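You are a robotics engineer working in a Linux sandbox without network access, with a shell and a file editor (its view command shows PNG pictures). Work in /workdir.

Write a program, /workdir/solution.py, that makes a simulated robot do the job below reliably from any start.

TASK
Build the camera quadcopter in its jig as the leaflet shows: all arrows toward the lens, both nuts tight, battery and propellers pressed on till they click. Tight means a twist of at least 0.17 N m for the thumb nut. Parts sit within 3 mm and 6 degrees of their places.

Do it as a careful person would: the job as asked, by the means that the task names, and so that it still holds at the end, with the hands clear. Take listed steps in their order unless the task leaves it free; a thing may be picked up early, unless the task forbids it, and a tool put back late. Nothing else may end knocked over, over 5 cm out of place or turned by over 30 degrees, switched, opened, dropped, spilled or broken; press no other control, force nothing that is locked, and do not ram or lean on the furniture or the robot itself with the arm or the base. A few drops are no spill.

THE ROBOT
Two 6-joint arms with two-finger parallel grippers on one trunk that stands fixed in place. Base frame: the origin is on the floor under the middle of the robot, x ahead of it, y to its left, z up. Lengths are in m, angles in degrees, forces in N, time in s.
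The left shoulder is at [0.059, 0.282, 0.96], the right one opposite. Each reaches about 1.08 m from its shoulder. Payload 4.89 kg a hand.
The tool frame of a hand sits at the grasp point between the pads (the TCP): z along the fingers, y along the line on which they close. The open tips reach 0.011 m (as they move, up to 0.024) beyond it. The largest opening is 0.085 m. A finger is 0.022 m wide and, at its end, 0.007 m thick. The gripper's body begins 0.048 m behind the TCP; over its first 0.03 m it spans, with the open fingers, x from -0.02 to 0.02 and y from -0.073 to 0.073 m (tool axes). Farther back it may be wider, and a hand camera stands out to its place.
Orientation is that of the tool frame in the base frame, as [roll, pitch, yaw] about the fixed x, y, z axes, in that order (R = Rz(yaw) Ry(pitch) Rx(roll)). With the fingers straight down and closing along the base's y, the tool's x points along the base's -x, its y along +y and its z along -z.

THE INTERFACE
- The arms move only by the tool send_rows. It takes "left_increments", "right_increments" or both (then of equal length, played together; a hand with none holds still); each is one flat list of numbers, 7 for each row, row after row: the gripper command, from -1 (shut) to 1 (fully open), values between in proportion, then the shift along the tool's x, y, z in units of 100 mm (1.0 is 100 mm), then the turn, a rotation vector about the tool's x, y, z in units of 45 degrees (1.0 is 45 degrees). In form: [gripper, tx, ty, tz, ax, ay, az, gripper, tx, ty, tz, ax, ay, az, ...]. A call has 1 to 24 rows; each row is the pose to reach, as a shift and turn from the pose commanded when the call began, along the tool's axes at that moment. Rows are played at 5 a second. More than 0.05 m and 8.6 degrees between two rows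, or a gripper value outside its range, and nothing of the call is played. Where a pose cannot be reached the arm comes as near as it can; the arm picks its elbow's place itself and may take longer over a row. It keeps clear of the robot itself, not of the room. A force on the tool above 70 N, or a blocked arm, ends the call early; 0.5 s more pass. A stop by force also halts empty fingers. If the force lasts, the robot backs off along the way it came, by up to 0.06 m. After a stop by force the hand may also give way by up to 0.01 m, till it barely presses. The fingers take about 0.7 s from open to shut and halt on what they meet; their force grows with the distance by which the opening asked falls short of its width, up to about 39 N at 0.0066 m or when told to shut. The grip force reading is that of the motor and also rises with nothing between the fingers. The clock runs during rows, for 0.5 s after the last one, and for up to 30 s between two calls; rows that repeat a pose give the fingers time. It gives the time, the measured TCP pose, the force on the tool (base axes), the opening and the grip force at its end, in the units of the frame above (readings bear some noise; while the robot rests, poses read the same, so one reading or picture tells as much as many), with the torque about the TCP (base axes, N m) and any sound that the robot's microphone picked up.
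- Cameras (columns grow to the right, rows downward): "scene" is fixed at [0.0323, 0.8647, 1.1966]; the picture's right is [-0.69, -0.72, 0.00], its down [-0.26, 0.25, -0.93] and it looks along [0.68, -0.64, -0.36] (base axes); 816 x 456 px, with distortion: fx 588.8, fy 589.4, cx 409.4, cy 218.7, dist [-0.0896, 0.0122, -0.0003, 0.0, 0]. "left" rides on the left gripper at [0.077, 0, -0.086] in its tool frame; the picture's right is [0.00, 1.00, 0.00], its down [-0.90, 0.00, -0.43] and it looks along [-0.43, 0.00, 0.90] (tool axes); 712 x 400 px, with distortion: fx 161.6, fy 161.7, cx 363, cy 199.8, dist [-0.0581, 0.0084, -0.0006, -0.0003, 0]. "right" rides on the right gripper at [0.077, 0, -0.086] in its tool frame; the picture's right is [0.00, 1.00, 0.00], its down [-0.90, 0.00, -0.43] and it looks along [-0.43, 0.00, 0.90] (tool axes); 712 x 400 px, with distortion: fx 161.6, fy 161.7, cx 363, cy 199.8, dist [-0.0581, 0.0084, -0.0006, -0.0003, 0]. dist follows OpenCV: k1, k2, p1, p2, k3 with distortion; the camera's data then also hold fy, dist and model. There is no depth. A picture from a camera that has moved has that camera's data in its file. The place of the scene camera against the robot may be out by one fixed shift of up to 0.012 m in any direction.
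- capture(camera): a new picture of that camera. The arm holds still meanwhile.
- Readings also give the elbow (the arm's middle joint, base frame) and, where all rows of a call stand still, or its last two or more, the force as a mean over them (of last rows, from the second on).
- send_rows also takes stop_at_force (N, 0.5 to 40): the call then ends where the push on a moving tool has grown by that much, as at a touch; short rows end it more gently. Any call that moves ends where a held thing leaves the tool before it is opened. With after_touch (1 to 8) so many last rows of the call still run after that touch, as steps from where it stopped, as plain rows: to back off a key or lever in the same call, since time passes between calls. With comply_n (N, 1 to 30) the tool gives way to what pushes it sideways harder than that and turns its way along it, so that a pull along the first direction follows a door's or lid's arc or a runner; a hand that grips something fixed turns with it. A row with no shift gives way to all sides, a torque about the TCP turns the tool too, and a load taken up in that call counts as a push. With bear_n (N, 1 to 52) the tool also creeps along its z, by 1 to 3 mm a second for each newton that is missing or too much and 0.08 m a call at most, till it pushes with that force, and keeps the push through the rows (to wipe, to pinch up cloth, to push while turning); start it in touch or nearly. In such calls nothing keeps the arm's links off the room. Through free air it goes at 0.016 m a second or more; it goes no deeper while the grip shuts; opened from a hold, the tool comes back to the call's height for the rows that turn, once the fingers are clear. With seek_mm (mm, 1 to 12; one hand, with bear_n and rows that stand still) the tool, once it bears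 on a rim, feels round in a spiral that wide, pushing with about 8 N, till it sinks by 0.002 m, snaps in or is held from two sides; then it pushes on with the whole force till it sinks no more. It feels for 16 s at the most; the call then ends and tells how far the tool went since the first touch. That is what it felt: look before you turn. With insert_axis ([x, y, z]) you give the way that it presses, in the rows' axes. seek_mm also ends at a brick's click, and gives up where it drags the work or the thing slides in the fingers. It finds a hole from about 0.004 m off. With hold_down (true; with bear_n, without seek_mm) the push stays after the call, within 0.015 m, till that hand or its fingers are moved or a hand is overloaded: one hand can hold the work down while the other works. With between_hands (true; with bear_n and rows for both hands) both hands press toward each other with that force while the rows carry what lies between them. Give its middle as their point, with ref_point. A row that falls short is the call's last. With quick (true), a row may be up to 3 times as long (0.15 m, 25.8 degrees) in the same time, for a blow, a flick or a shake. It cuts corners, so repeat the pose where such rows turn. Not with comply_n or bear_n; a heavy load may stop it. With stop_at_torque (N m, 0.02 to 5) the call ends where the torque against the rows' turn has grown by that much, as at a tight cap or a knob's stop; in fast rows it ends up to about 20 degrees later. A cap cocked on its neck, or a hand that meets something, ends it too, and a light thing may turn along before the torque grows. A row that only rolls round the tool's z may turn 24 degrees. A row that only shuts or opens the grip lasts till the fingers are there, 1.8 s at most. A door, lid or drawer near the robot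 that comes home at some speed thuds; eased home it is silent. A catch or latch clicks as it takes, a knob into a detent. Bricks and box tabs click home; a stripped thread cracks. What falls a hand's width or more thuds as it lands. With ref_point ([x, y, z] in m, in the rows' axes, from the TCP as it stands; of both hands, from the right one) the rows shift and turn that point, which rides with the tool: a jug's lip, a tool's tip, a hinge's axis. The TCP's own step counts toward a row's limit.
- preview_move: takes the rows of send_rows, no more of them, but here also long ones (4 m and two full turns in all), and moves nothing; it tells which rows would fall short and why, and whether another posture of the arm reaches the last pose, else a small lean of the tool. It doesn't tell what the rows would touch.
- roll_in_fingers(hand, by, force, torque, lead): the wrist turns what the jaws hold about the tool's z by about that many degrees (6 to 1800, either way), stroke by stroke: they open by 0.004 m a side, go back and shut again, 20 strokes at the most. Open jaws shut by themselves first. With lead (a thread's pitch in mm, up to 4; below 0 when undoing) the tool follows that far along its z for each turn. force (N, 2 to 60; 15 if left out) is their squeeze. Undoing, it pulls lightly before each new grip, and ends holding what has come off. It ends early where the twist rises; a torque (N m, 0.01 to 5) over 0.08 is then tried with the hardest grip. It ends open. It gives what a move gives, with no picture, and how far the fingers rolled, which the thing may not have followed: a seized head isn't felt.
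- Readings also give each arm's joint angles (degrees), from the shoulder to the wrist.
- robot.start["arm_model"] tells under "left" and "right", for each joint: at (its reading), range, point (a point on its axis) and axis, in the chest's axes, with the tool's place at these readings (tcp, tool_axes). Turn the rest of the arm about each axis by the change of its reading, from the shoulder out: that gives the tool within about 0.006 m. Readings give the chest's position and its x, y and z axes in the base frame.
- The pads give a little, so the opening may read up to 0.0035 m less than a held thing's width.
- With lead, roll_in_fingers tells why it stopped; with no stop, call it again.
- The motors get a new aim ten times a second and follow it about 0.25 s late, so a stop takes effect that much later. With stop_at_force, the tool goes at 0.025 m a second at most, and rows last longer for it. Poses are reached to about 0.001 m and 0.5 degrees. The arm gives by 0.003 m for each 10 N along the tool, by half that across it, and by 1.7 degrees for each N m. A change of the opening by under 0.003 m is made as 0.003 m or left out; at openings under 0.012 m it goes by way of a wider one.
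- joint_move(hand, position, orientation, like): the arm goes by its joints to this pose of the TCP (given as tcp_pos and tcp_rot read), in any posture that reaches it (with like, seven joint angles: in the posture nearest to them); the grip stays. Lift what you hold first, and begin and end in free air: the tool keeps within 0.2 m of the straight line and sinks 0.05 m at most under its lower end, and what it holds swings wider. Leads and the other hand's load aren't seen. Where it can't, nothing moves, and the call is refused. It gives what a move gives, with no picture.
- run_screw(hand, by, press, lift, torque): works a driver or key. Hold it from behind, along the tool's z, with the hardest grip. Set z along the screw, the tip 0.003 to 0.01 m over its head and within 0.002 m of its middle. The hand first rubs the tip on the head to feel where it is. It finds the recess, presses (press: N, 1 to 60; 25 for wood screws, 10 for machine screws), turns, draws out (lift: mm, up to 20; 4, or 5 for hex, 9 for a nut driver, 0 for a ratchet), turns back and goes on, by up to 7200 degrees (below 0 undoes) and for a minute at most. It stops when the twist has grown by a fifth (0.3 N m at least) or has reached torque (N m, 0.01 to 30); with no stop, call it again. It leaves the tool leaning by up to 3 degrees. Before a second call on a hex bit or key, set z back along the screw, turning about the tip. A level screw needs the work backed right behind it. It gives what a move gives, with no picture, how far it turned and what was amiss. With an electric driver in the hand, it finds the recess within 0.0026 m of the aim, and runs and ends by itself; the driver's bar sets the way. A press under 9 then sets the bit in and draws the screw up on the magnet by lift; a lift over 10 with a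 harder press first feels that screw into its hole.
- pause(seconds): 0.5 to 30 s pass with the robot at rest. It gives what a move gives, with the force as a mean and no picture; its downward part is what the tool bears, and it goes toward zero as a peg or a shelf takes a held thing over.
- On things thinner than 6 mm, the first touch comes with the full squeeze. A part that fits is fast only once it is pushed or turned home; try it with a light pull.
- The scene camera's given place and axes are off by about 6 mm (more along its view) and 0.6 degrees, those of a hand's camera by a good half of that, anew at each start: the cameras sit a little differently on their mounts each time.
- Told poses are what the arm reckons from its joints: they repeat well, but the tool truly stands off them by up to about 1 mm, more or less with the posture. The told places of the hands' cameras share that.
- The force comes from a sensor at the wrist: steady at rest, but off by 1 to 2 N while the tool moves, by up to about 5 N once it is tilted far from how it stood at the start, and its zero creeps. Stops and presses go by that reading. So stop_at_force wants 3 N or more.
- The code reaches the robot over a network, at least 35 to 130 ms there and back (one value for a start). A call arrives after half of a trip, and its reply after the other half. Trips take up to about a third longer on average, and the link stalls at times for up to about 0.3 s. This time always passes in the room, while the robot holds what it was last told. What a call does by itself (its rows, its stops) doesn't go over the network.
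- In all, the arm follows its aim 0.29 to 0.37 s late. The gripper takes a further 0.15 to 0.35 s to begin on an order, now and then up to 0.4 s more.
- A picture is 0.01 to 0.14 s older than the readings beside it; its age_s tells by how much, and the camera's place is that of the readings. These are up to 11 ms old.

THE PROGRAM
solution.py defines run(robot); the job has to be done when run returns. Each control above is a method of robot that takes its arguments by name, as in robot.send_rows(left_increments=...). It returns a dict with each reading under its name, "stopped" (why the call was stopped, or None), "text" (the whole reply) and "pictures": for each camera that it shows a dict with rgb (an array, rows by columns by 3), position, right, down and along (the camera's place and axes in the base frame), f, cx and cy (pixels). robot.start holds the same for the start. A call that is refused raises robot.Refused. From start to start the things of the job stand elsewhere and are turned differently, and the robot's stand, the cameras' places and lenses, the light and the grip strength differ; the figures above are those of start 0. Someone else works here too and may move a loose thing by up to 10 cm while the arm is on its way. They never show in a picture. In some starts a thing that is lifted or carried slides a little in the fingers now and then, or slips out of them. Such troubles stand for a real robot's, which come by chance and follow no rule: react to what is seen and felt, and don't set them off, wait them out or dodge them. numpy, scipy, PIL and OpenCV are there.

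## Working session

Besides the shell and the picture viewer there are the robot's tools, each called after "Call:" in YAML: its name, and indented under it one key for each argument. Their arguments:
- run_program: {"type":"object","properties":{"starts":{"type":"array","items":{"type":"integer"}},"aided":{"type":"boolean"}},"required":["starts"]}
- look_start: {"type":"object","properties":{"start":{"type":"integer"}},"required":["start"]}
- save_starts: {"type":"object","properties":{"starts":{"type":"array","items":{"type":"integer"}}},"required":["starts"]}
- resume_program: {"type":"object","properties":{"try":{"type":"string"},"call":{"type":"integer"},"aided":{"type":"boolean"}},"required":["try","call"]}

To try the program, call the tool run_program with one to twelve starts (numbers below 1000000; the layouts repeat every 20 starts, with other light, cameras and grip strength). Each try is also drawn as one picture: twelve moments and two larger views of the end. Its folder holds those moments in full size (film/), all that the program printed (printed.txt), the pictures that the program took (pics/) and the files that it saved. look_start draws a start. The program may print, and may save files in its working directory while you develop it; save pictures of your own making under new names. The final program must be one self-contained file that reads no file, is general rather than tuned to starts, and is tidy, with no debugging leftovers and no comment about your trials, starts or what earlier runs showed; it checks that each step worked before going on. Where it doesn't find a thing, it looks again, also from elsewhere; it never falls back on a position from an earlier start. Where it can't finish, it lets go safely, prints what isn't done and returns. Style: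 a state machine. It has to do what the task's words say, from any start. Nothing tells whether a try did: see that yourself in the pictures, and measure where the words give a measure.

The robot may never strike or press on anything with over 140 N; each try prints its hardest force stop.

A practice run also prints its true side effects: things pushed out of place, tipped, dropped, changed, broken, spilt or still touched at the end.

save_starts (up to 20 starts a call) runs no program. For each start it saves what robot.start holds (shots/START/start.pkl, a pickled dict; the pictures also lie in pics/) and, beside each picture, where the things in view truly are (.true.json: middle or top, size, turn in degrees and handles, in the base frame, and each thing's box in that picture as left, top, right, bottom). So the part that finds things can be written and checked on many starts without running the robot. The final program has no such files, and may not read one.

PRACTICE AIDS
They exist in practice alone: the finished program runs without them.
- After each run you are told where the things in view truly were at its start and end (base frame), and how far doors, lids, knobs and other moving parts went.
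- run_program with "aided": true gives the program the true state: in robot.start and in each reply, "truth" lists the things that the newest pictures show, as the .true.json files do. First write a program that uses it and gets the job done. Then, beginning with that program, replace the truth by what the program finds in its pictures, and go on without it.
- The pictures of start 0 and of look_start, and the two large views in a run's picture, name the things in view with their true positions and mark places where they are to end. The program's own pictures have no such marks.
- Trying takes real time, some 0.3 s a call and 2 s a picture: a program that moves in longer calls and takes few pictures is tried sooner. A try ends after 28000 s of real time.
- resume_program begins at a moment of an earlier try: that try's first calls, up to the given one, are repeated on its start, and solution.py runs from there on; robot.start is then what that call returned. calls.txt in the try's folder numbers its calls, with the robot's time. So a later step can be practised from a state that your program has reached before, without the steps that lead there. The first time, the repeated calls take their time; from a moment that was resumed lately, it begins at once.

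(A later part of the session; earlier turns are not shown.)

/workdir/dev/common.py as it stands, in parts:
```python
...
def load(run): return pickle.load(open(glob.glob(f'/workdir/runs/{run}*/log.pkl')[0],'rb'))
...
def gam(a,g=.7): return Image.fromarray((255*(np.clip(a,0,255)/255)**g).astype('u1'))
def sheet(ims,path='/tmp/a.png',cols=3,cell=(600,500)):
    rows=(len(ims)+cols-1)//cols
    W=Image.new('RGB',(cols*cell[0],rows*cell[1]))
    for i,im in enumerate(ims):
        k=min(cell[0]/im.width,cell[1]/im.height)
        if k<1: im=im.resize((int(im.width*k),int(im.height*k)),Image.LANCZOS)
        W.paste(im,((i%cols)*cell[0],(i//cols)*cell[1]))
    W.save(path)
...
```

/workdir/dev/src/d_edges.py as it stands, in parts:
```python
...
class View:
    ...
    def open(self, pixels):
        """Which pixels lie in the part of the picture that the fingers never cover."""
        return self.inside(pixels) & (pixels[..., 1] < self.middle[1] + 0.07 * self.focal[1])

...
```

```bash
cd /workdir && python dev/sum.py 014 | cut -c1-1300; grep -n -B9 -A3 "SETBACK the clamp" runs/014_start65/log.txt runs/014_start74/log.txt -h | cut -c1-220; grep -h -A1 "^== screw" -A16 runs/014_start70/log.txt | cut -c1-150 | head -18; grep -h pushed runs/014*/log.txt
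```

```text
014_start65 t=398 calls=263 70:motor arm:!!right hand NOTTHERE (held back) | 82:motor arm:slide [ 0.07  0.15  1.38  0.02 -2.57  0.28] px2.0 | 171:clamp pla:!!clamp plate slipped out of fingers | 186:clamp pla:SEARCH | 186:clamp pla:!!right hand NOTTHERE (held back) | 188:clamp pla:SEARCH | found 13 minq 0.53 | 225:clamp pla:SEARCH | found 13 minq 0.54 | 263:clamp pla:SEARCH
014_start69 t=1356 calls=668 70:orange pr:!!left hand NOTTHERE (held back) | 77:orange pr:relay | 216:flight ca:!!left hand NOTTHERE (held back) | 277:spacer sl:seek+29>+0(0.7) | 300:spacer sl:seek+39>-0(1.6) | 306:spacer sl:verify[0.5, -0.6, 2.3, -1.0, -3.3, 0.1, 0.5] | 323:top deck:first+3.4>+0.2 | 371:thumb nut:relay | 437:battery f:PRESS | 472:green pro:!!green propeller slipped out of fingers | 493:green pro:!!green propeller slipped out of fingers | 527:orange pr:!!left hand NOTTHERE (held back) | 543:orange pr:seek+13>+1(2.0) | 554:orange pr:SEARCH | found 1 minq 0.74 | 592:orange pr:SEARCH | found 1 minq 0.74 | 630:orange pr:SEARCH | found 1 minq 0.74 | 668:orange pr:SEARCH
014_start70 t=1230 calls=532 70:motor arm:!!right hand NOTTHERE (held back) | 184:spacer sl:relay | 215:flight ca:!!right hand NOTTHERE (held back) | 231:flight ca:first+5.2>-1.8 | 276:spacer sl:seek+4>+0(0.6) | 286:spacer sl:!!right hand NOTTHERE (held back) | 302:spacer sl:seek+3>+0(1.0) | 326:top deck:first+3.4>+3.2 | 326:top deck:seek+3>+1(0.3) | 350:thumb nut:first+9.6>+5.3 | 427:battery f:PRESS | 430:orange pr:!!right hand NOTTHERE (held back) | 459:green pro:!!right hand NOTTHERE (held back)
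014_start74 t=442 calls=308 0::!!right hand NOTTHERE (held back) | 214:clamp pla:!!clamp plate slipped out of fingers | 227:clamp pla:SEARCH | found 14 minq 0.33 | 267:clamp pla:SEARCH | found 13 minq 0.54 | 305:clamp pla:SEARCH | 305:clamp pla:!!left hand NOTTHERE (held back) | 308:clamp pla:SEARCH
115-shut 56.0 56.2 [ 0.8 -0.4  0.7] 39.6
116-hold [-0.01  0.11 -0.04 -0.   -0.01  0.16] sight [-0.16  0.12 -0.83  0.04  0.6   0.15] 0.7
117-== aim t=269 call=167 cpu=17
118-slide [ 0.39 -0.08  0.11  0.03 -0.35 -0.11] px 0.54 [0.7  0.58 0.57 0.58 0.58 0.48 0.57 0.57 0.56]
119-seat [-0.07  0.   -0.01  0.   -0.    0.55] 0.7
120-== insert t=275 call=171 cpu=18
121-   > 173 send_rows {'stop_at_force': 4} stopped in row 14 (right hand): F
122-felt [ 0.17  0.34 33.33 -0.1  -0.19 -0.05] [ 1.4 -0.5  1. ]
123-   > 174 send_rows {'bear_n': 8, 'seek_mm': 3} the right tool went since the first touch: [0.0001, -0.0012, -0.0022] | stopped in row 3 (right hand): the held thing left the tool; the commanded pose is now the measur
124:SETBACK the clamp plate slipped out of the fingers
125-== recover t=282 call=174 cpu=18
126-   > 175 pause {'seconds': 1} 
127-== choose t=300 call=186 cpu=19
--
113-== take t=301 call=204 cpu=25
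114-down [-0.42  0.21 -0.59 -0.01  0.09  0.17] [-0.4  0.9  0.5]
115-shut 56.1 56.2 [-0.7  0.8  0.8] 32.4
116-hold [-0.02  0.07  0.04  0.31 -0.11  0.43] sight [-0.03  0.08  0.04  0.32 -0.1   0.42] 0.61
117-== aim t=309 call=209 cpu=25
118-slide [ 0.07  0.05 -0.15  0.02  0.04  0.04] px 0.15 [0.7  0.58 0.57 0.57 0.35 0.3  0.53 0.49 0.45]
119-seat [ 0.04  0.07 -0.09 -0.   -0.   -0.53] 0.68
120-== insert t=318 call=214 cpu=26
121-   > 216 send_rows {'stop_at_force': 4} stopped in row 10 (right hand): the held thing left the tool; the commanded pose is now the measured one
122:SETBACK the clamp plate slipped out of the fingers
123-== recover t=322 call=216 cpu=26
124-   > 217 pause {'seconds': 1} 
125-== choose t=334 call=227 cpu=27
== screw t=579 call=353 cpu=27
   > 354 roll_in_fingers {'hand': 'right', 'by': 420, 'lead': 1, 'torque': 0.26} fingers rolled: 420.0 | strokes: 4
rolled [-0.8  -0.6   4.73] 37.2 [-0.1 -0.5 -0.8] 179.46
   > 356 roll_in_fingers {'hand': 'right', 'by': 420, 'lead': 1, 'torque': 0.26} fingers rolled: 420.0 | strokes: 3
rolled [-0.9  -0.5  -1.17] 37.2 [-0.3  0.  -0.6] 179.36
   > 358 roll_in_fingers {'hand': 'right', 'by': 420, 'lead': 1, 'torque': 0.26} fingers rolled: 420.0 | strokes: 4
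rolled [-1.1  -1.   -0.37] 36.0 [-0.3 -0.9 -1.5] 178.86
   > 360 roll_in_fingers {'hand': 'right', 'by': 420, 'lead': 1, 'torque': 0.26} fingers rolled: 420.0 | strokes: 4
rolled [-1.6  -1.2  -1.17] 36.0 [-0.6 -0.2 -0.7] 178.04
   > 362 roll_in_fingers {'hand': 'right', 'by': 420, 'lead': 1, 'torque': 0.26} fingers rolled: 420.0 | strokes: 3
rolled [-1.5  -0.9  -2.07] 36.0 [-0.7 -0.5 -0.3] 178.2
   > 364 roll_in_fingers {'hand': 'right', 'by': 420, 'lead': 1, 'torque': 0.26} fingers rolled: 171.0 | strokes: 3 | stopped: the twist at the wrist 
rolled [-1.6  -1.2   1.03] 36.0 [-0.9 -0.6  0.4] 178.29
   > 366 roll_in_fingers {'hand': 'right', 'by': 420, 'lead': 1, 'torque': 0.26} fingers rolled: 0.0 | strokes: 2 | stopped: the twist at the wrist ro
rolled [-1.2   0.2   0.13] 36.0 [-0.3 -0.1 -0.6] 178.49
== release t=787 call=366 cpu=27
== verify t=790 call=368 cpu=27
--
pushed [ 0.55  0.39  0.99 -0.4  -0.6   0.06] 0
pushed [ 0.18  0.15 -0.23 -0.28 -0.14 -0.09] 1
pushed [-0.04 -0.3  -0.69 -0.13 -0.57  0.09] 1
pushed [-1.26  0.85 -0.23  0.22 -1.06 -0.04] 1
pushed [ 0.31  0.19  0.42  0.1  -0.8   0.4 ] 0
pushed [ 0.58  0.33 -1.79  0.03 -0.01 -0.17] 1
pushed [ 0.6  -0.25 -1.83 -0.13 -0.29  0.21] 1
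pushed [ 0.43 -0.05  0.48  0.02 -0.07 -0.08] 1
pushed [ 0.45 -0.62 -1.28  0.13 -0.29 -0.26] 1
```

```bash
cd /workdir && python - <<'EOF'
import sys; sys.path[:0]=['/workdir/dev']
from common import *
ims=[]
for run in ('014_start70','014_start69','013_start64'):
    R=load(run); S=pickle.load(open(f'runs/{run}/shown.pkl','rb'))
    ns=sorted({s[0] for s in S if 'battery' in str(s[1]) and s[1][0] in('inspect','take','verify')})[:4]
    for n in ns:
        px=[s for s in S if s[0]==n][-1][2]; lo=np.maximum(px.min(0)-10,0).astype(int); hi=(px.max(0)+10).astype(int)
        im=gam(R[n]['rgb'][lo[1]:hi[1],lo[0]:hi[0]],.7); im=im.resize((im.width*4,im.height*4),Image.BICUBIC); ImageDraw.Draw(im).text((2,2),f'{run} {n} {R[n]["tag"][0]}',fill='red'); ims.append(im)
sheet(ims,cols=4,cell=(400,360))
EOF
```

```text
(no output)
```

```bash
cd /workdir; ls; ls dev dev/src dev/exp runs; wc -l dev/src/*
```

```text
dev
pics
runs
shots
solution.py
start0
dev:
build.py
calib0.py
colours.pkl
common.py
conf.json
detect.py
edit.py
exp
fake.py
found
jigs.pkl
jigs.py
labels.py
m_jig.py
m_jig2.py
m_jig3.py
m_parts.py
m_pins.py
mounts003.pkl
ortho.py
shape.py
shown.py
src
sum.py
t_cal.py
t_fit.py
t_plan.py
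util.py
xarm.py

dev/exp:
first.py
harness.py
survey.py
x1.py
x2.py

dev/src:
a_geometry.py
b_solids.py
c_hand_shape.py
c_models.py
d_edges.py
e_search.py
f_jig.py
g_motion.py
h_world.py
i_plan.py
j_look.py
k_job.py

runs:
002_start0
003_start0
004_start0
005_start20
005_start21
005_start22
005_start23
005_start24
005_start25
005_start26
005_start27
005_start28
005_start29
005_start30
005_start31
006_start52
006_start53
006_start54
006_start55
006_start56
006_start57
006_start58
006_start59
007_start40
007_start41
007_start42
007_start43
007_start44
007_start45
007_start46
007_start47
007_start48
007_start49
007_start50
007_start51
008_start63
009_start63
009_start68
010_start68
011_start68
012_start68
013_start60
013_start61
013_start62
013_start64
014_start65
014_start69
014_start70
014_start74
    85 dev/src/a_geometry.py
   187 dev/src/b_solids.py
    39 dev/src/c_hand_shape.py
   161 dev/src/c_models.py
   249 dev/src/d_edges.py
   172 dev/src/e_search.py
    67 dev/src/f_jig.py
   155 dev/src/g_motion.py
   135 dev/src/h_world.py
   252 dev/src/i_plan.py
   227 dev/src/j_look.py
   291 dev/src/k_job.py
  2020 total
```

```bash
cd /workdir; cat dev/src/a_geometry.py dev/src/b_solids.py dev/src/c_hand_shape.py dev/src/c_models.py
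```

```text
import copy
import functools
import itertools

import cv2
import numpy as np
from scipy import ndimage
from scipy.spatial import ConvexHull, cKDTree
from scipy.spatial.transform import Rotation

MM = 0.001
X, Y, Z = np.eye(3)


# ---------------------------------------------------------------- geometry

def unit(v):
    v = np.asarray(v, float)
    return v / np.maximum(np.linalg.norm(v, axis=-1, keepdims=True), 1e-12)


def cross(a, b):
    return a[..., [1, 2, 0]] * b[..., [2, 0, 1]] - a[..., [2, 0, 1]] * b[..., [1, 2, 0]]


def turn(axis, degrees):
    return Rotation.from_rotvec(unit(axis) * np.radians(degrees)).as_matrix()


def rotvec(rotation):
    return Rotation.from_matrix(rotation).as_rotvec()


def frame(rotation=None, origin=(0, 0, 0)):
    pose = np.eye(4)
    if rotation is not None:
        pose[:3, :3] = rotation
    pose[:3, 3] = origin
    return pose


def inverse(pose):
    return frame(pose[:3, :3].T, -pose[:3, :3].T @ pose[:3, 3])


def apply(pose, points):
    return np.asarray(points) @ pose[:3, :3].T + pose[:3, 3]


def shifted(pose, by):
    return frame(pose[:3, :3], pose[:3, 3] + by)


def nudged(pose, step):
    """The pose after a shift (step[:3]) and a turn about its own origin (step[3:])."""
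    return frame(Rotation.from_rotvec(step[3:]).as_matrix() @ pose[:3, :3], pose[:3, 3] + step[:3])


def difference(pose, start):
    """The step that nudges start into pose."""
    return np.r_[pose[:3, 3] - start[:3, 3], rotvec(pose[:3, :3] @ start[:3, :3].T)]


def angle_between(a, b):
    return float(np.degrees(np.arccos(np.clip(unit(a) @ unit(b), -1, 1))))


def align(a, b):
    """The smallest rotation that takes direction a to direction b."""
    axis = np.cross(unit(a), unit(b))
    if np.linalg.norm(axis) < 1e-9:
        axis = np.cross(a, X if abs(unit(a)[0]) < 0.9 else Y)
    return turn(axis, angle_between(a, b))


def heading(pose):
    return float(np.degrees(np.arctan2(pose[1, 0], pose[0, 0])))


def tilt(pose):
    return angle_between(pose[:3, 2], Z)


def wrap(degrees):
    return (degrees + 180) % 360 - 180
from a_geometry import *  # DEV


# ---------------------------------------------------------------- solids that models are made of

class Solid:
    """A convex piece of a model, with the edges that a picture can show of it."""

    def __init__(self, vertices, colour, side_colour=None, axis=Z, bevel=0.0):
        self.vertices, self.colour, self.axis, self.bevel = vertices, colour, axis, bevel
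        self.side_colour = side_colour or colour
        planes = ConvexHull(vertices).equations
        self.planes = planes[np.unique(np.round(planes * [1e3, 1e3, 1e3, 1e6]), axis=0, return_index=True)[1]]
        self.face_kind = np.rint(self.planes[:, :3] @ axis).astype(int)
        self.low, self.high = vertices.min(0), vertices.max(0)
        self.centre = (self.low + self.high) / 2
        self.radius = np.linalg.norm(vertices - self.centre, axis=1).max()
        self.rims = np.zeros((0, 12))
        self.wall = None
        self.is_mark = False

    def moved(self, pose):
        rotation = pose[:3, :3]
        solid = Solid(apply(pose, self.vertices), self.colour, self.side_colour, rotation @ self.axis, self.bevel)
        solid.rims = (self.rims.reshape(-1, 3) @ rotation.T).reshape(-1, 12) + np.r_[pose[:3, 3], np.zeros(9)]
        solid.wall, solid.is_mark = self.wall and (*self.wall[:3], pose @ self.wall[3]), self.is_mark
        return solid

    def hit(self, eye, rays):
        """Distance along each unit ray to this solid (inf where it misses), and the face met."""
        slope = rays @ self.planes[:, :3].T
        height = self.planes[:, :3] @ eye + self.planes[:, 3]
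        slope[np.abs(slope) < 1e-12] = 1e-12
        crossing = -height / slope
        entry = np.where(slope < 0, crossing, -np.inf)
        face = entry.argmax(1)
        near = entry[np.arange(len(rays)), face]
        far = np.where(slope > 0, crossing, np.inf).min(1)
        return np.where((near < far) & (near > 0), near, np.inf), self.face_kind[face]

    def gap(self, points):
        """A lower bound of each point's distance from this solid, below zero inside it."""
        return (points @ self.planes[:, :3].T + self.planes[:, 3]).max(1)

    def edges(self, eye):
        """Rows of point, tangent and the two faces' normals: the rims and the wall's outline."""
        if self.wall is None:
            return self.rims
        outline, low, high, place = self.wall
        spot = apply(inverse(place), eye)[:2]
        ahead, spokes = outline.mean(0) - spot, outline - spot
        bearing = np.arctan2(ahead[0] * spokes[:, 1] - ahead[1] * spokes[:, 0], spokes @ ahead)
        if np.ptp(bearing) > np.pi * 0.9:
            return self.rims
        count = max(1, int((high - low) / (1.2 * MM)))
        levels = low + (np.arange(count) + 0.5) / count * (high - low)
        points = np.array([[*outline[i], z] for i in (bearing.argmin(), bearing.argmax()) for z in levels])
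        rows = np.zeros((len(points), 12))
        rows[:, :3], rows[:, 3:6] = apply(place, points), self.axis
        return np.vstack([self.rims, rows])


def spaced(outline, step):
    """Evenly spaced points along a closed outline, with the direction at each."""
    sides = np.roll(outline, -1, 0) - outline
    ends = np.cumsum(np.linalg.norm(sides, axis=1))
    count = max(12, int(ends[-1] / step))
    along = (np.arange(count) + 0.5) / count * ends[-1]
    index = np.searchsorted(ends, along)
    direction = unit(sides[index])
    return outline[index] + sides[index] - direction * (ends[index] - along)[:, None], direction


def prism(outline, low, high, colour, side_colour=None, edges="tbw", bevel=0.0, place=None, step=1.5):
    """An anticlockwise outline drawn up along z (mm). edges: t(op rim), b(ottom rim), w(all)."""
    outline, low, high = np.asarray(outline, float) * MM, low * MM, high * MM
    place = np.eye(4) if place is None else place
    coarse = cv2.approxPolyDP((outline / MM).astype(np.float32), 0.12, True)[:, 0].astype(float) * MM
    corners = np.array([[x, y, z] for x, y in coarse for z in (low, high)])
    solid = Solid(apply(place, corners), colour, side_colour, place[:3, 2], bevel * MM)
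    points, direction = spaced(outline, step * MM)
    for letter, level, up in (("t", high, 1), ("b", low, -1)):
        if letter in edges:
            rows = np.zeros((len(points), 4, 3))
            rows[:, 0, :2], rows[:, 0, 2], rows[:, 1, :2] = points, level, direction
            rows[:, 2, :2], rows[:, 3, 2] = direction[:, ::-1] * [1, -1], up
            rows = rows @ place[:3, :3].T
            rows[:, 0] += place[:3, 3]
            solid.rims = np.vstack([solid.rims, rows.reshape(-1, 12)])
    if "w" in edges:
        solid.wall = outline, low, high, place
    return solid


def circle(x, y, radius):
    angles = np.linspace(0, 2 * np.pi, 48, endpoint=False)
    return np.c_[x + radius * np.cos(angles), y + radius * np.sin(angles)]


def oblong(x0, x1, y0, y1, corner=0.0):
    (x0, x1), (y0, y1) = sorted((x0, x1)), sorted((y0, y1))
    centres = [(x1 - corner, y1 - corner), (x0 + corner, y1 - corner),
               (x0 + corner, y0 + corner), (x1 - corner, y0 + corner)]
    sweep = np.linspace(0, np.pi / 2, 6 if corner else 1)
    return np.array([[x + corner * np.cos(a), y + corner * np.sin(a)]
                     for i, (x, y) in enumerate(centres) for a in sweep + i * np.pi / 2])


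def mark(outline, level, colour, facing=1, edges=True, place=None):
    """Something flat on a face: print, or the mouth of a hole."""
    low, high = sorted((level, level + 0.03 * facing))
    solid = prism(outline, low, high, colour, edges="tb"[facing < 0] if edges else "", place=place, step=0.9)
    solid.is_mark = True
    return solid


def arrow(tail, neck, tip, stem, head, level):
    return [mark(oblong(tail, neck + 0.3, -stem, stem), level, "white"),
            mark([(neck, -head), (tip, 0), (neck, head)], level, "white")]


def lump(points, colour):
    return Solid(np.asarray(points, float) * MM, colour)


class Model:
    """A rigid thing, made of convex solids."""

    def __init__(self, solids):
        self.solids = solids
        self.bulk = [s for s in solids if not s.is_mark]
        self.vertices = np.vstack([s.vertices for s in self.bulk])
        self.centres = np.array([s.centre for s in solids])
        self.radii = np.array([s.radius for s in solids])
        self.centre = (self.vertices.min(0) + self.vertices.max(0)) / 2
        self.radius = np.linalg.norm(self.vertices - self.centre, axis=1).max()
        self.core = np.vstack([s.centre + share * (s.vertices[::1 + len(s.vertices) // 9] - s.centre)
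                               for s in self.bulk for share in (0.25, 0.65)])
        self.two_tone = np.array([s.is_mark or s.colour != s.side_colour for s in solids])
        self.palette = np.array([[s.colour, s.side_colour, s.colour] for s in solids] + [[""] * 3])

    def cast(self, eye, rays):
        """For unit rays in the model's frame: distance, solid (-1: none) and kind of face met first."""
        depth = np.full(len(rays), np.inf)
        which, face = np.full(len(rays), -1), np.zeros(len(rays), int)
        offsets = self.centres - eye
        close = (offsets ** 2).sum(1) - (rays @ offsets.T) ** 2 < self.radii ** 2
        for i in np.flatnonzero(close.any(0)):
            rows = np.flatnonzero(close[:, i])
            distance, kind = self.solids[i].hit(eye, rays[rows])
            nearer = distance < depth[rows]
            rows = rows[nearer]
            depth[rows], which[rows], face[rows] = distance[nearer], i, kind[nearer]
        return depth, which, face

    def colours(self, which, face):
        return self.palette[which, face + 1]

    def edges(self, eye):
        """All edge rows as seen from the eye, and the solid that each belongs to."""
        rows = [s.edges(eye) for s in self.solids]
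        return np.vstack(rows), np.repeat(np.arange(len(rows)), [len(r) for r in rows])

    def gap(self, points):
        """A lower bound of each point's distance from the model."""
        return np.min([s.gap(points) for s in self.bulk], axis=0)

    def nearest(self, points, enough):
        """The least gap between the model and any of the points, counted up to enough."""
        least = enough
        for solid in self.bulk if len(points) else ():
            close = points[((points > solid.low - max(least, 0)) & (points < solid.high + max(least, 0))).all(1)]
            least = min(least, solid.gap(close).min(initial=least))
        return least

    def skin(self):
        """Points all over the model's surface."""
        step = max(2 * MM, self.radius / 45)
        points = []
        for solid in self.bulk:
            for a, b, c in solid.vertices[ConvexHull(solid.vertices).simplices]:
                count = int(np.linalg.norm([b - a, c - b, a - c], axis=1).max() / step * 1.5) + 1
                i, j = np.triu_indices(count + 1)
                points.append(a + np.outer(i, b - a) / count + np.outer(count - j, c - a) / count)
        points = np.vstack(points)
        return points[np.unique(np.round(points / step), axis=0, return_index=True)[1]]
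from b_solids import *  # DEV


# ---------------------------------------------------------------- the shape of a hand

FULL_OPENING = 85 * MM
DOWN = np.diag([-1.0, 1.0, -1.0])
CAMERA = frame(turn(Y, -25.5) @ turn(Z, 90), (77 * MM, 0, -86 * MM))


def tip_reach(opening):
    """How far the fingertips stand beyond the TCP at this opening."""
    return (11 + 57 * (np.sqrt(1 - ((opening / MM / 2 - 5.1) / 57) ** 2) - 0.755)) * MM


@functools.lru_cache(maxsize=None)
def hand_shape(millimetres):
    """The gripper and its camera in the tool frame, at an opening in whole millimetres."""
    w, tip = millimetres / 2, tip_reach(millimetres * MM) / MM
    swing = np.radians(46) * (1 - millimetres / 85)
    crank = np.array([30.6 + 32 * np.cos(swing - 0.13), -83.5 + 32 * np.sin(swing - 0.13)])
    sections = [(11.2, [(w, tip), (w + 7.5, tip), (w + 8.5, tip - 18), (w + 8.5, tip - 38), (w, tip - 38)]),
                (8.5, [(w + 7, tip - 9), (w + 12, tip - 13), (w + 15, tip - 40), (w + 7, tip - 40)]),
                (14, [(w + 1, tip - 39), (w + 13, tip - 37), (w + 30, tip - 45), (w + 32, tip - 54), (w + 1, tip - 50)]),
                (14, [(w + 32, tip - 49), (w + 10, tip - 49), crank + (8, 2), crank + (3, -8), (25, -90)]),
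                (20, [(w + 1, tip - 41), (w + 12, tip - 39), (w + 15, tip - 46), (21, -80), (6, -80)])]
    solids = [lump([(x, side * y, z) for x in (-half, half) for y, z in outline], "hand")
              for side in (-1, 1) for half, outline in sections]
    solids.append(lump([(x * i, y * j, z) for i in (-1, 1) for j in (-1, 1)
                        for x, y, z in ((20, 24, -48), (26, 34, -78), (38, 42, -105))], "hand"))
    return Model(solids)


WRIST = Model([prism(circle(0, 0, 45), -300, -100, "hand", edges=""),
               lump([(x, y, z) for x in (35, 98) for y in (-22, 22) for z in (-125, -80)], "hand")])


def hand_bodies(tool, opening):
    return [(hand_shape(int(round(min(opening, FULL_OPENING) / MM))), tool), (WRIST, tool)]
from c_hand_shape import *  # DEV


# ---------------------------------------------------------------- the kit (mm; +x toward the lens, +z up)

CORNERS = [(1, 1), (-1, 1), (-1, -1), (1, -1)]
STUD, MOTOR = 44, 110


def pin(x, y, radius, low, high):
    return prism(circle(x, y, radius)[::6], low, high, "metal", edges="")


def jig_model():
    solids = [prism(oblong(-100, 100, -100, 100, 12.4), 0, 6, "grey", step=6),
              prism(oblong(-60, 84, -32.5, 32.5), 6, 14, "grey", edges=""),
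              prism(oblong(-56, 80, -28.3, 28.3, 5), 14, 18, "dark", edges="t", step=3),
              *arrow(58.2, 65.6, 74, 2.55, 7.1, 18)]
    for side in (-1, 1):
        solids += [prism(oblong(x0, x1, 28.5 * side, 32.5 * side), 14, 21, "grey", edges="")
                   for x0, x1 in ((51, 79), (-60, -48))]
        solids += [prism(oblong(12 + 68.3 * side, 12 + 72.3 * side, -21, 21), 14, 21, "grey", edges=""),
                   pin(STUD * side, 0, 3, 18, 72)]
    for i, j in CORNERS:
        solids.append(prism(circle(77.78 * i, 77.78 * j, 14), 6, 18, "white", step=2))
        solids += [pin(r * i * 0.7071, r * j * 0.7071, 2.3, 18, 27.5) for r in (20, 36)]
    return Model(solids)


def arm_model():
    return Model([prism(oblong(13.3, 100, -7.9, 7.9, 1.5), 0, 10.3, "dark", bevel=0.4),
                  prism(circle(MOTOR, 0, 15.5), 0, 10.3, "dark", bevel=0.4),
                  prism(circle(MOTOR, 0, 14.7), 10.3, 27.5, "dark", edges="tw"),
                  prism(oblong(52.4, 59.6, -8.45, 8.45), 9.7, 11.1, "white", edges="t", step=1),
                  mark(circle(20, 0, 2.55), 10.3, "hole"), mark(circle(36, 0, 2.55), 10.3, "hole"),
                  pin(MOTOR, 0, 13, 27.5, 29), pin(MOTOR, 0, 5, 29, 31), pin(MOTOR, 0, 2.5, 31, 44)])


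def clamp_model():
    walls = [oblong(53, 79.1, 10.7, 13.3), oblong(53, 79.1, -13.3, -10.7),
             oblong(53, 55.6, -13.3, 13.3), oblong(76.5, 79.1, -13.3, 13.3)]
    return Model([prism(oblong(-56, 80, -28.1, 28.1, 6.5), 0, 3, "grey", "metal", edges="t", step=2),
                  *[mark(circle(STUD * side, 0, 3.15), 3, "hole") for side in (-1, 1)],
                  *[prism(wall, 3, 11.2, "blue", bevel=0.5) for wall in walls],
                  *[pin(15.25 * i, 15.25 * j, 1.65, 3, 24) for i, j in CORNERS]])


def board_model(colour):
    return Model([prism(oblong(-20.1, 20.1, -20.1, 20.1, 3.5), 0, 9.3, colour, bevel=0.3),
                  *[mark(circle(15.25 * i, 15.25 * j, 1.85), 9.3, "hole") for i, j in CORNERS],
                  *arrow(-3.9, 3.7, 12.7, 2.8, 7.7, 9.3)])


def camera_model():
    lens = frame(turn(Y, 90), (0, 0, 13.7 * MM))
    return Model([prism(oblong(-9.75, 9.75, -9.8, 9.8, 1.2), 0, 22, "dark", bevel=1, step=1),
                  mark([(-2.9, -7), (2.7, -5.6), (2.7, 4.4), (0.5, 6.7), (-2.9, 6.7)], 22, "white"),
                  prism(circle(0, 0, 5), 9.75, 13.8, "dark", place=lens, edges="w"),
                  prism(circle(0, 0, 6.5), 13.8, 20.1, "dark", place=lens, bevel=0.5, step=1)])


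def sleeve_model():
    return Model([prism(circle(0, 0, 6.35), 0, 26.3, "yellow", bevel=0.3, step=1),
                  mark(circle(0, 0, 3.15), 26.3, "hole"), mark(circle(0, 0, 3.15), 0, "hole", facing=-1)])


def nut_model():
    return Model([prism(circle(0, 0, 12), 4, 14, "red", bevel=0.3, step=1), prism(circle(0, 0, 7), 0, 4, "red", edges="bw", step=1),
                  mark(circle(0, 0, 3.1), 14, "hole"), mark(circle(0, 0, 3.1), 0, "hole", facing=-1)])


def deck_model():
    solids = [prism(oblong(-56, 73.6, -18.2, 18.2, 6), 0, 3.2, "dark", step=2, bevel=0.3),
              *arrow(59.1, 64.4, 71.1, 2.1, 6, 3.2)]
    for side in (-1, 1):
        solids += [mark(circle(STUD * side, 0, 3.2), 3.2, "hole"),
                   prism(oblong(-17.6, 17.6, 15.2 * side, 18.3 * side), 3.2, 11.2, "blue", bevel=0.7),
                   prism(oblong(29.5 * side, 32.6 * side, -10.8, 10.8), 3.2, 7, "blue", bevel=0.7)]
    return Model(solids)


def battery_model():
    return Model([prism(oblong(-24.5, 24.5, -14.6, 14.6), 0, 22.7, "yellow", bevel=1),
                  *[prism(oblong(24.5 * side, 28.2 * side, -14.6, 14.6), 0, 22.7, "dark", bevel=1) for side in (-1, 1)]])


def propeller_model(colour, hand):
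    # Along a blade: the radius, then how far aside and how high its leading and its trailing edge lie.
    stations = [(6.5, 3.3, 6.7, -2.6, 3.3), (12, 4.9, 7.1, -3.9, 3.2), (18, 7.2, 7.6, -5.8, 2.8), (25, 8.2, 7.6, -6.9, 2.5),
                (33, 7.6, 7.2, -6.5, 3), (41, 6.2, 6.4, -5.4, 3.7), (47, 4.4, 5.9, -4.1, 4.3), (51.3, 1, 5, -1, 5)]
    solids = [prism(circle(0, 0, 7), 0, 13, colour, step=1),
              mark(circle(0, 0, 2.55), 13, "hole"), mark(circle(0, 0, 2.55), 0, "hole", facing=-1)]
    for side in (-1, 1):
        chords = np.array([[(r * side, y1 * side * hand, z1), (r * side, y2 * side * hand, z2)]
                           for r, y1, z1, y2, z2 in stations])
        for inner, outer in itertools.pairwise(chords):
            piece = lump([point + lift * Z for point in (*inner, *outer) for lift in (-0.3, 0.3)], colour)
            piece.rims = np.array([np.r_[(a + (b - a) * share) * MM, unit(b - a), np.zeros(6)]
                                   for a, b in zip(inner, outer) for share in (1 / 6, 1 / 2, 5 / 6)])
            solids.append(piece)
    return Model(solids)


def tray_model(length, width, height, pins=(), rails=()):
    return Model([prism(oblong(-length, length, -width, width), 0, height, "pink", step=5, bevel=0.5),
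                  *[pin(x, y, 2.5, height, 15) for x, y in pins],
                  *[prism(oblong(-70, 70, y - 5, y + 5), height, 13, "pink", edges="") for y in rails]])


JIG = jig_model()
LEAFLET = Model([lump([(x, y, z) for y in (-216, 216) for x, z in ((5, 0), (-85, 270), (-195, 0))], "white")])
UNSEEN = Model([lump([(x, y, z) for y in (-300, 300) for x, z in ((-140, 0), (-210, 270), (-400, 0))], "white")])


class Kind:
    """One sort of thing: how many there are, after what turn it looks the same, and how else it may lie."""

    def __init__(self, name, model, count=1, period=360, rests=(), square=False):
        self.name, self.model, self.count, self.period = name, model, count, period
        self.rests = [np.eye(3), *rests]
        self.spins = range(0, 360, period or 20)
        self.lookalikes = [frame(turn(Z, yaw)) for yaw in range(0, 360, 90 if square else 360)]


class Thing:
    """A model at a pose."""

    def __init__(self, model, pose, kind=None):
        self.model, self.pose, self.kind = model, pose, kind
        self.quality, self.placed = 1.0, (None, None)

    @property
    def centre(self):
        return apply(self.pose, self.model.centre)

    @property
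    def skin(self):
        if self.placed[0] is not self.pose:
            self.placed = self.pose, apply(self.pose, self.model.skin)
        return self.placed[1]

    def gap(self, points):
        return self.model.gap(apply(inverse(self.pose), points))


ON_SIDE, ASLANT = turn(X, 90), turn(X, 45)
TRAYS = [Kind("propeller board", tray_model(114, 33.7, 8, pins=[(x, 0) for x in (-84, -28, 28, 84)]), period=180),
         Kind("plate rest", tray_model(74, 74, 4, rails=(-35, 35)), period=180),
         Kind("hardware board", tray_model(44.7, 44.7, 8, pins=[(28 * i, 28 * j) for i, j in CORNERS]), period=90)]
ARM = Kind("motor arm", arm_model(), 4)
CLAMP = Kind("clamp plate", clamp_model())
DECK = Kind("top deck", deck_model())
BATTERY = Kind("battery", battery_model(), period=180)
SPEED = Kind("speed controller", board_model("red"), square=True)
FLIGHT = Kind("flight controller", board_model("purple"), square=True)
GREEN = Kind("green propeller", propeller_model("green", 1), 2, 180, [ON_SIDE])
ORANGE = Kind("orange propeller", propeller_model("orange", -1), 2, 180, [ON_SIDE])
NUT = Kind("thumb nut", nut_model(), 2, 0, [ASLANT])
SLEEVE = Kind("spacer sleeve", sleeve_model(), 2, 0, [ON_SIDE])
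LENS = Kind("flight camera", camera_model(), square=True)
PARTS = [ARM, CLAMP, DECK, BATTERY, SPEED, FLIGHT, GREEN, ORANGE, NUT, SLEEVE, LENS]
```

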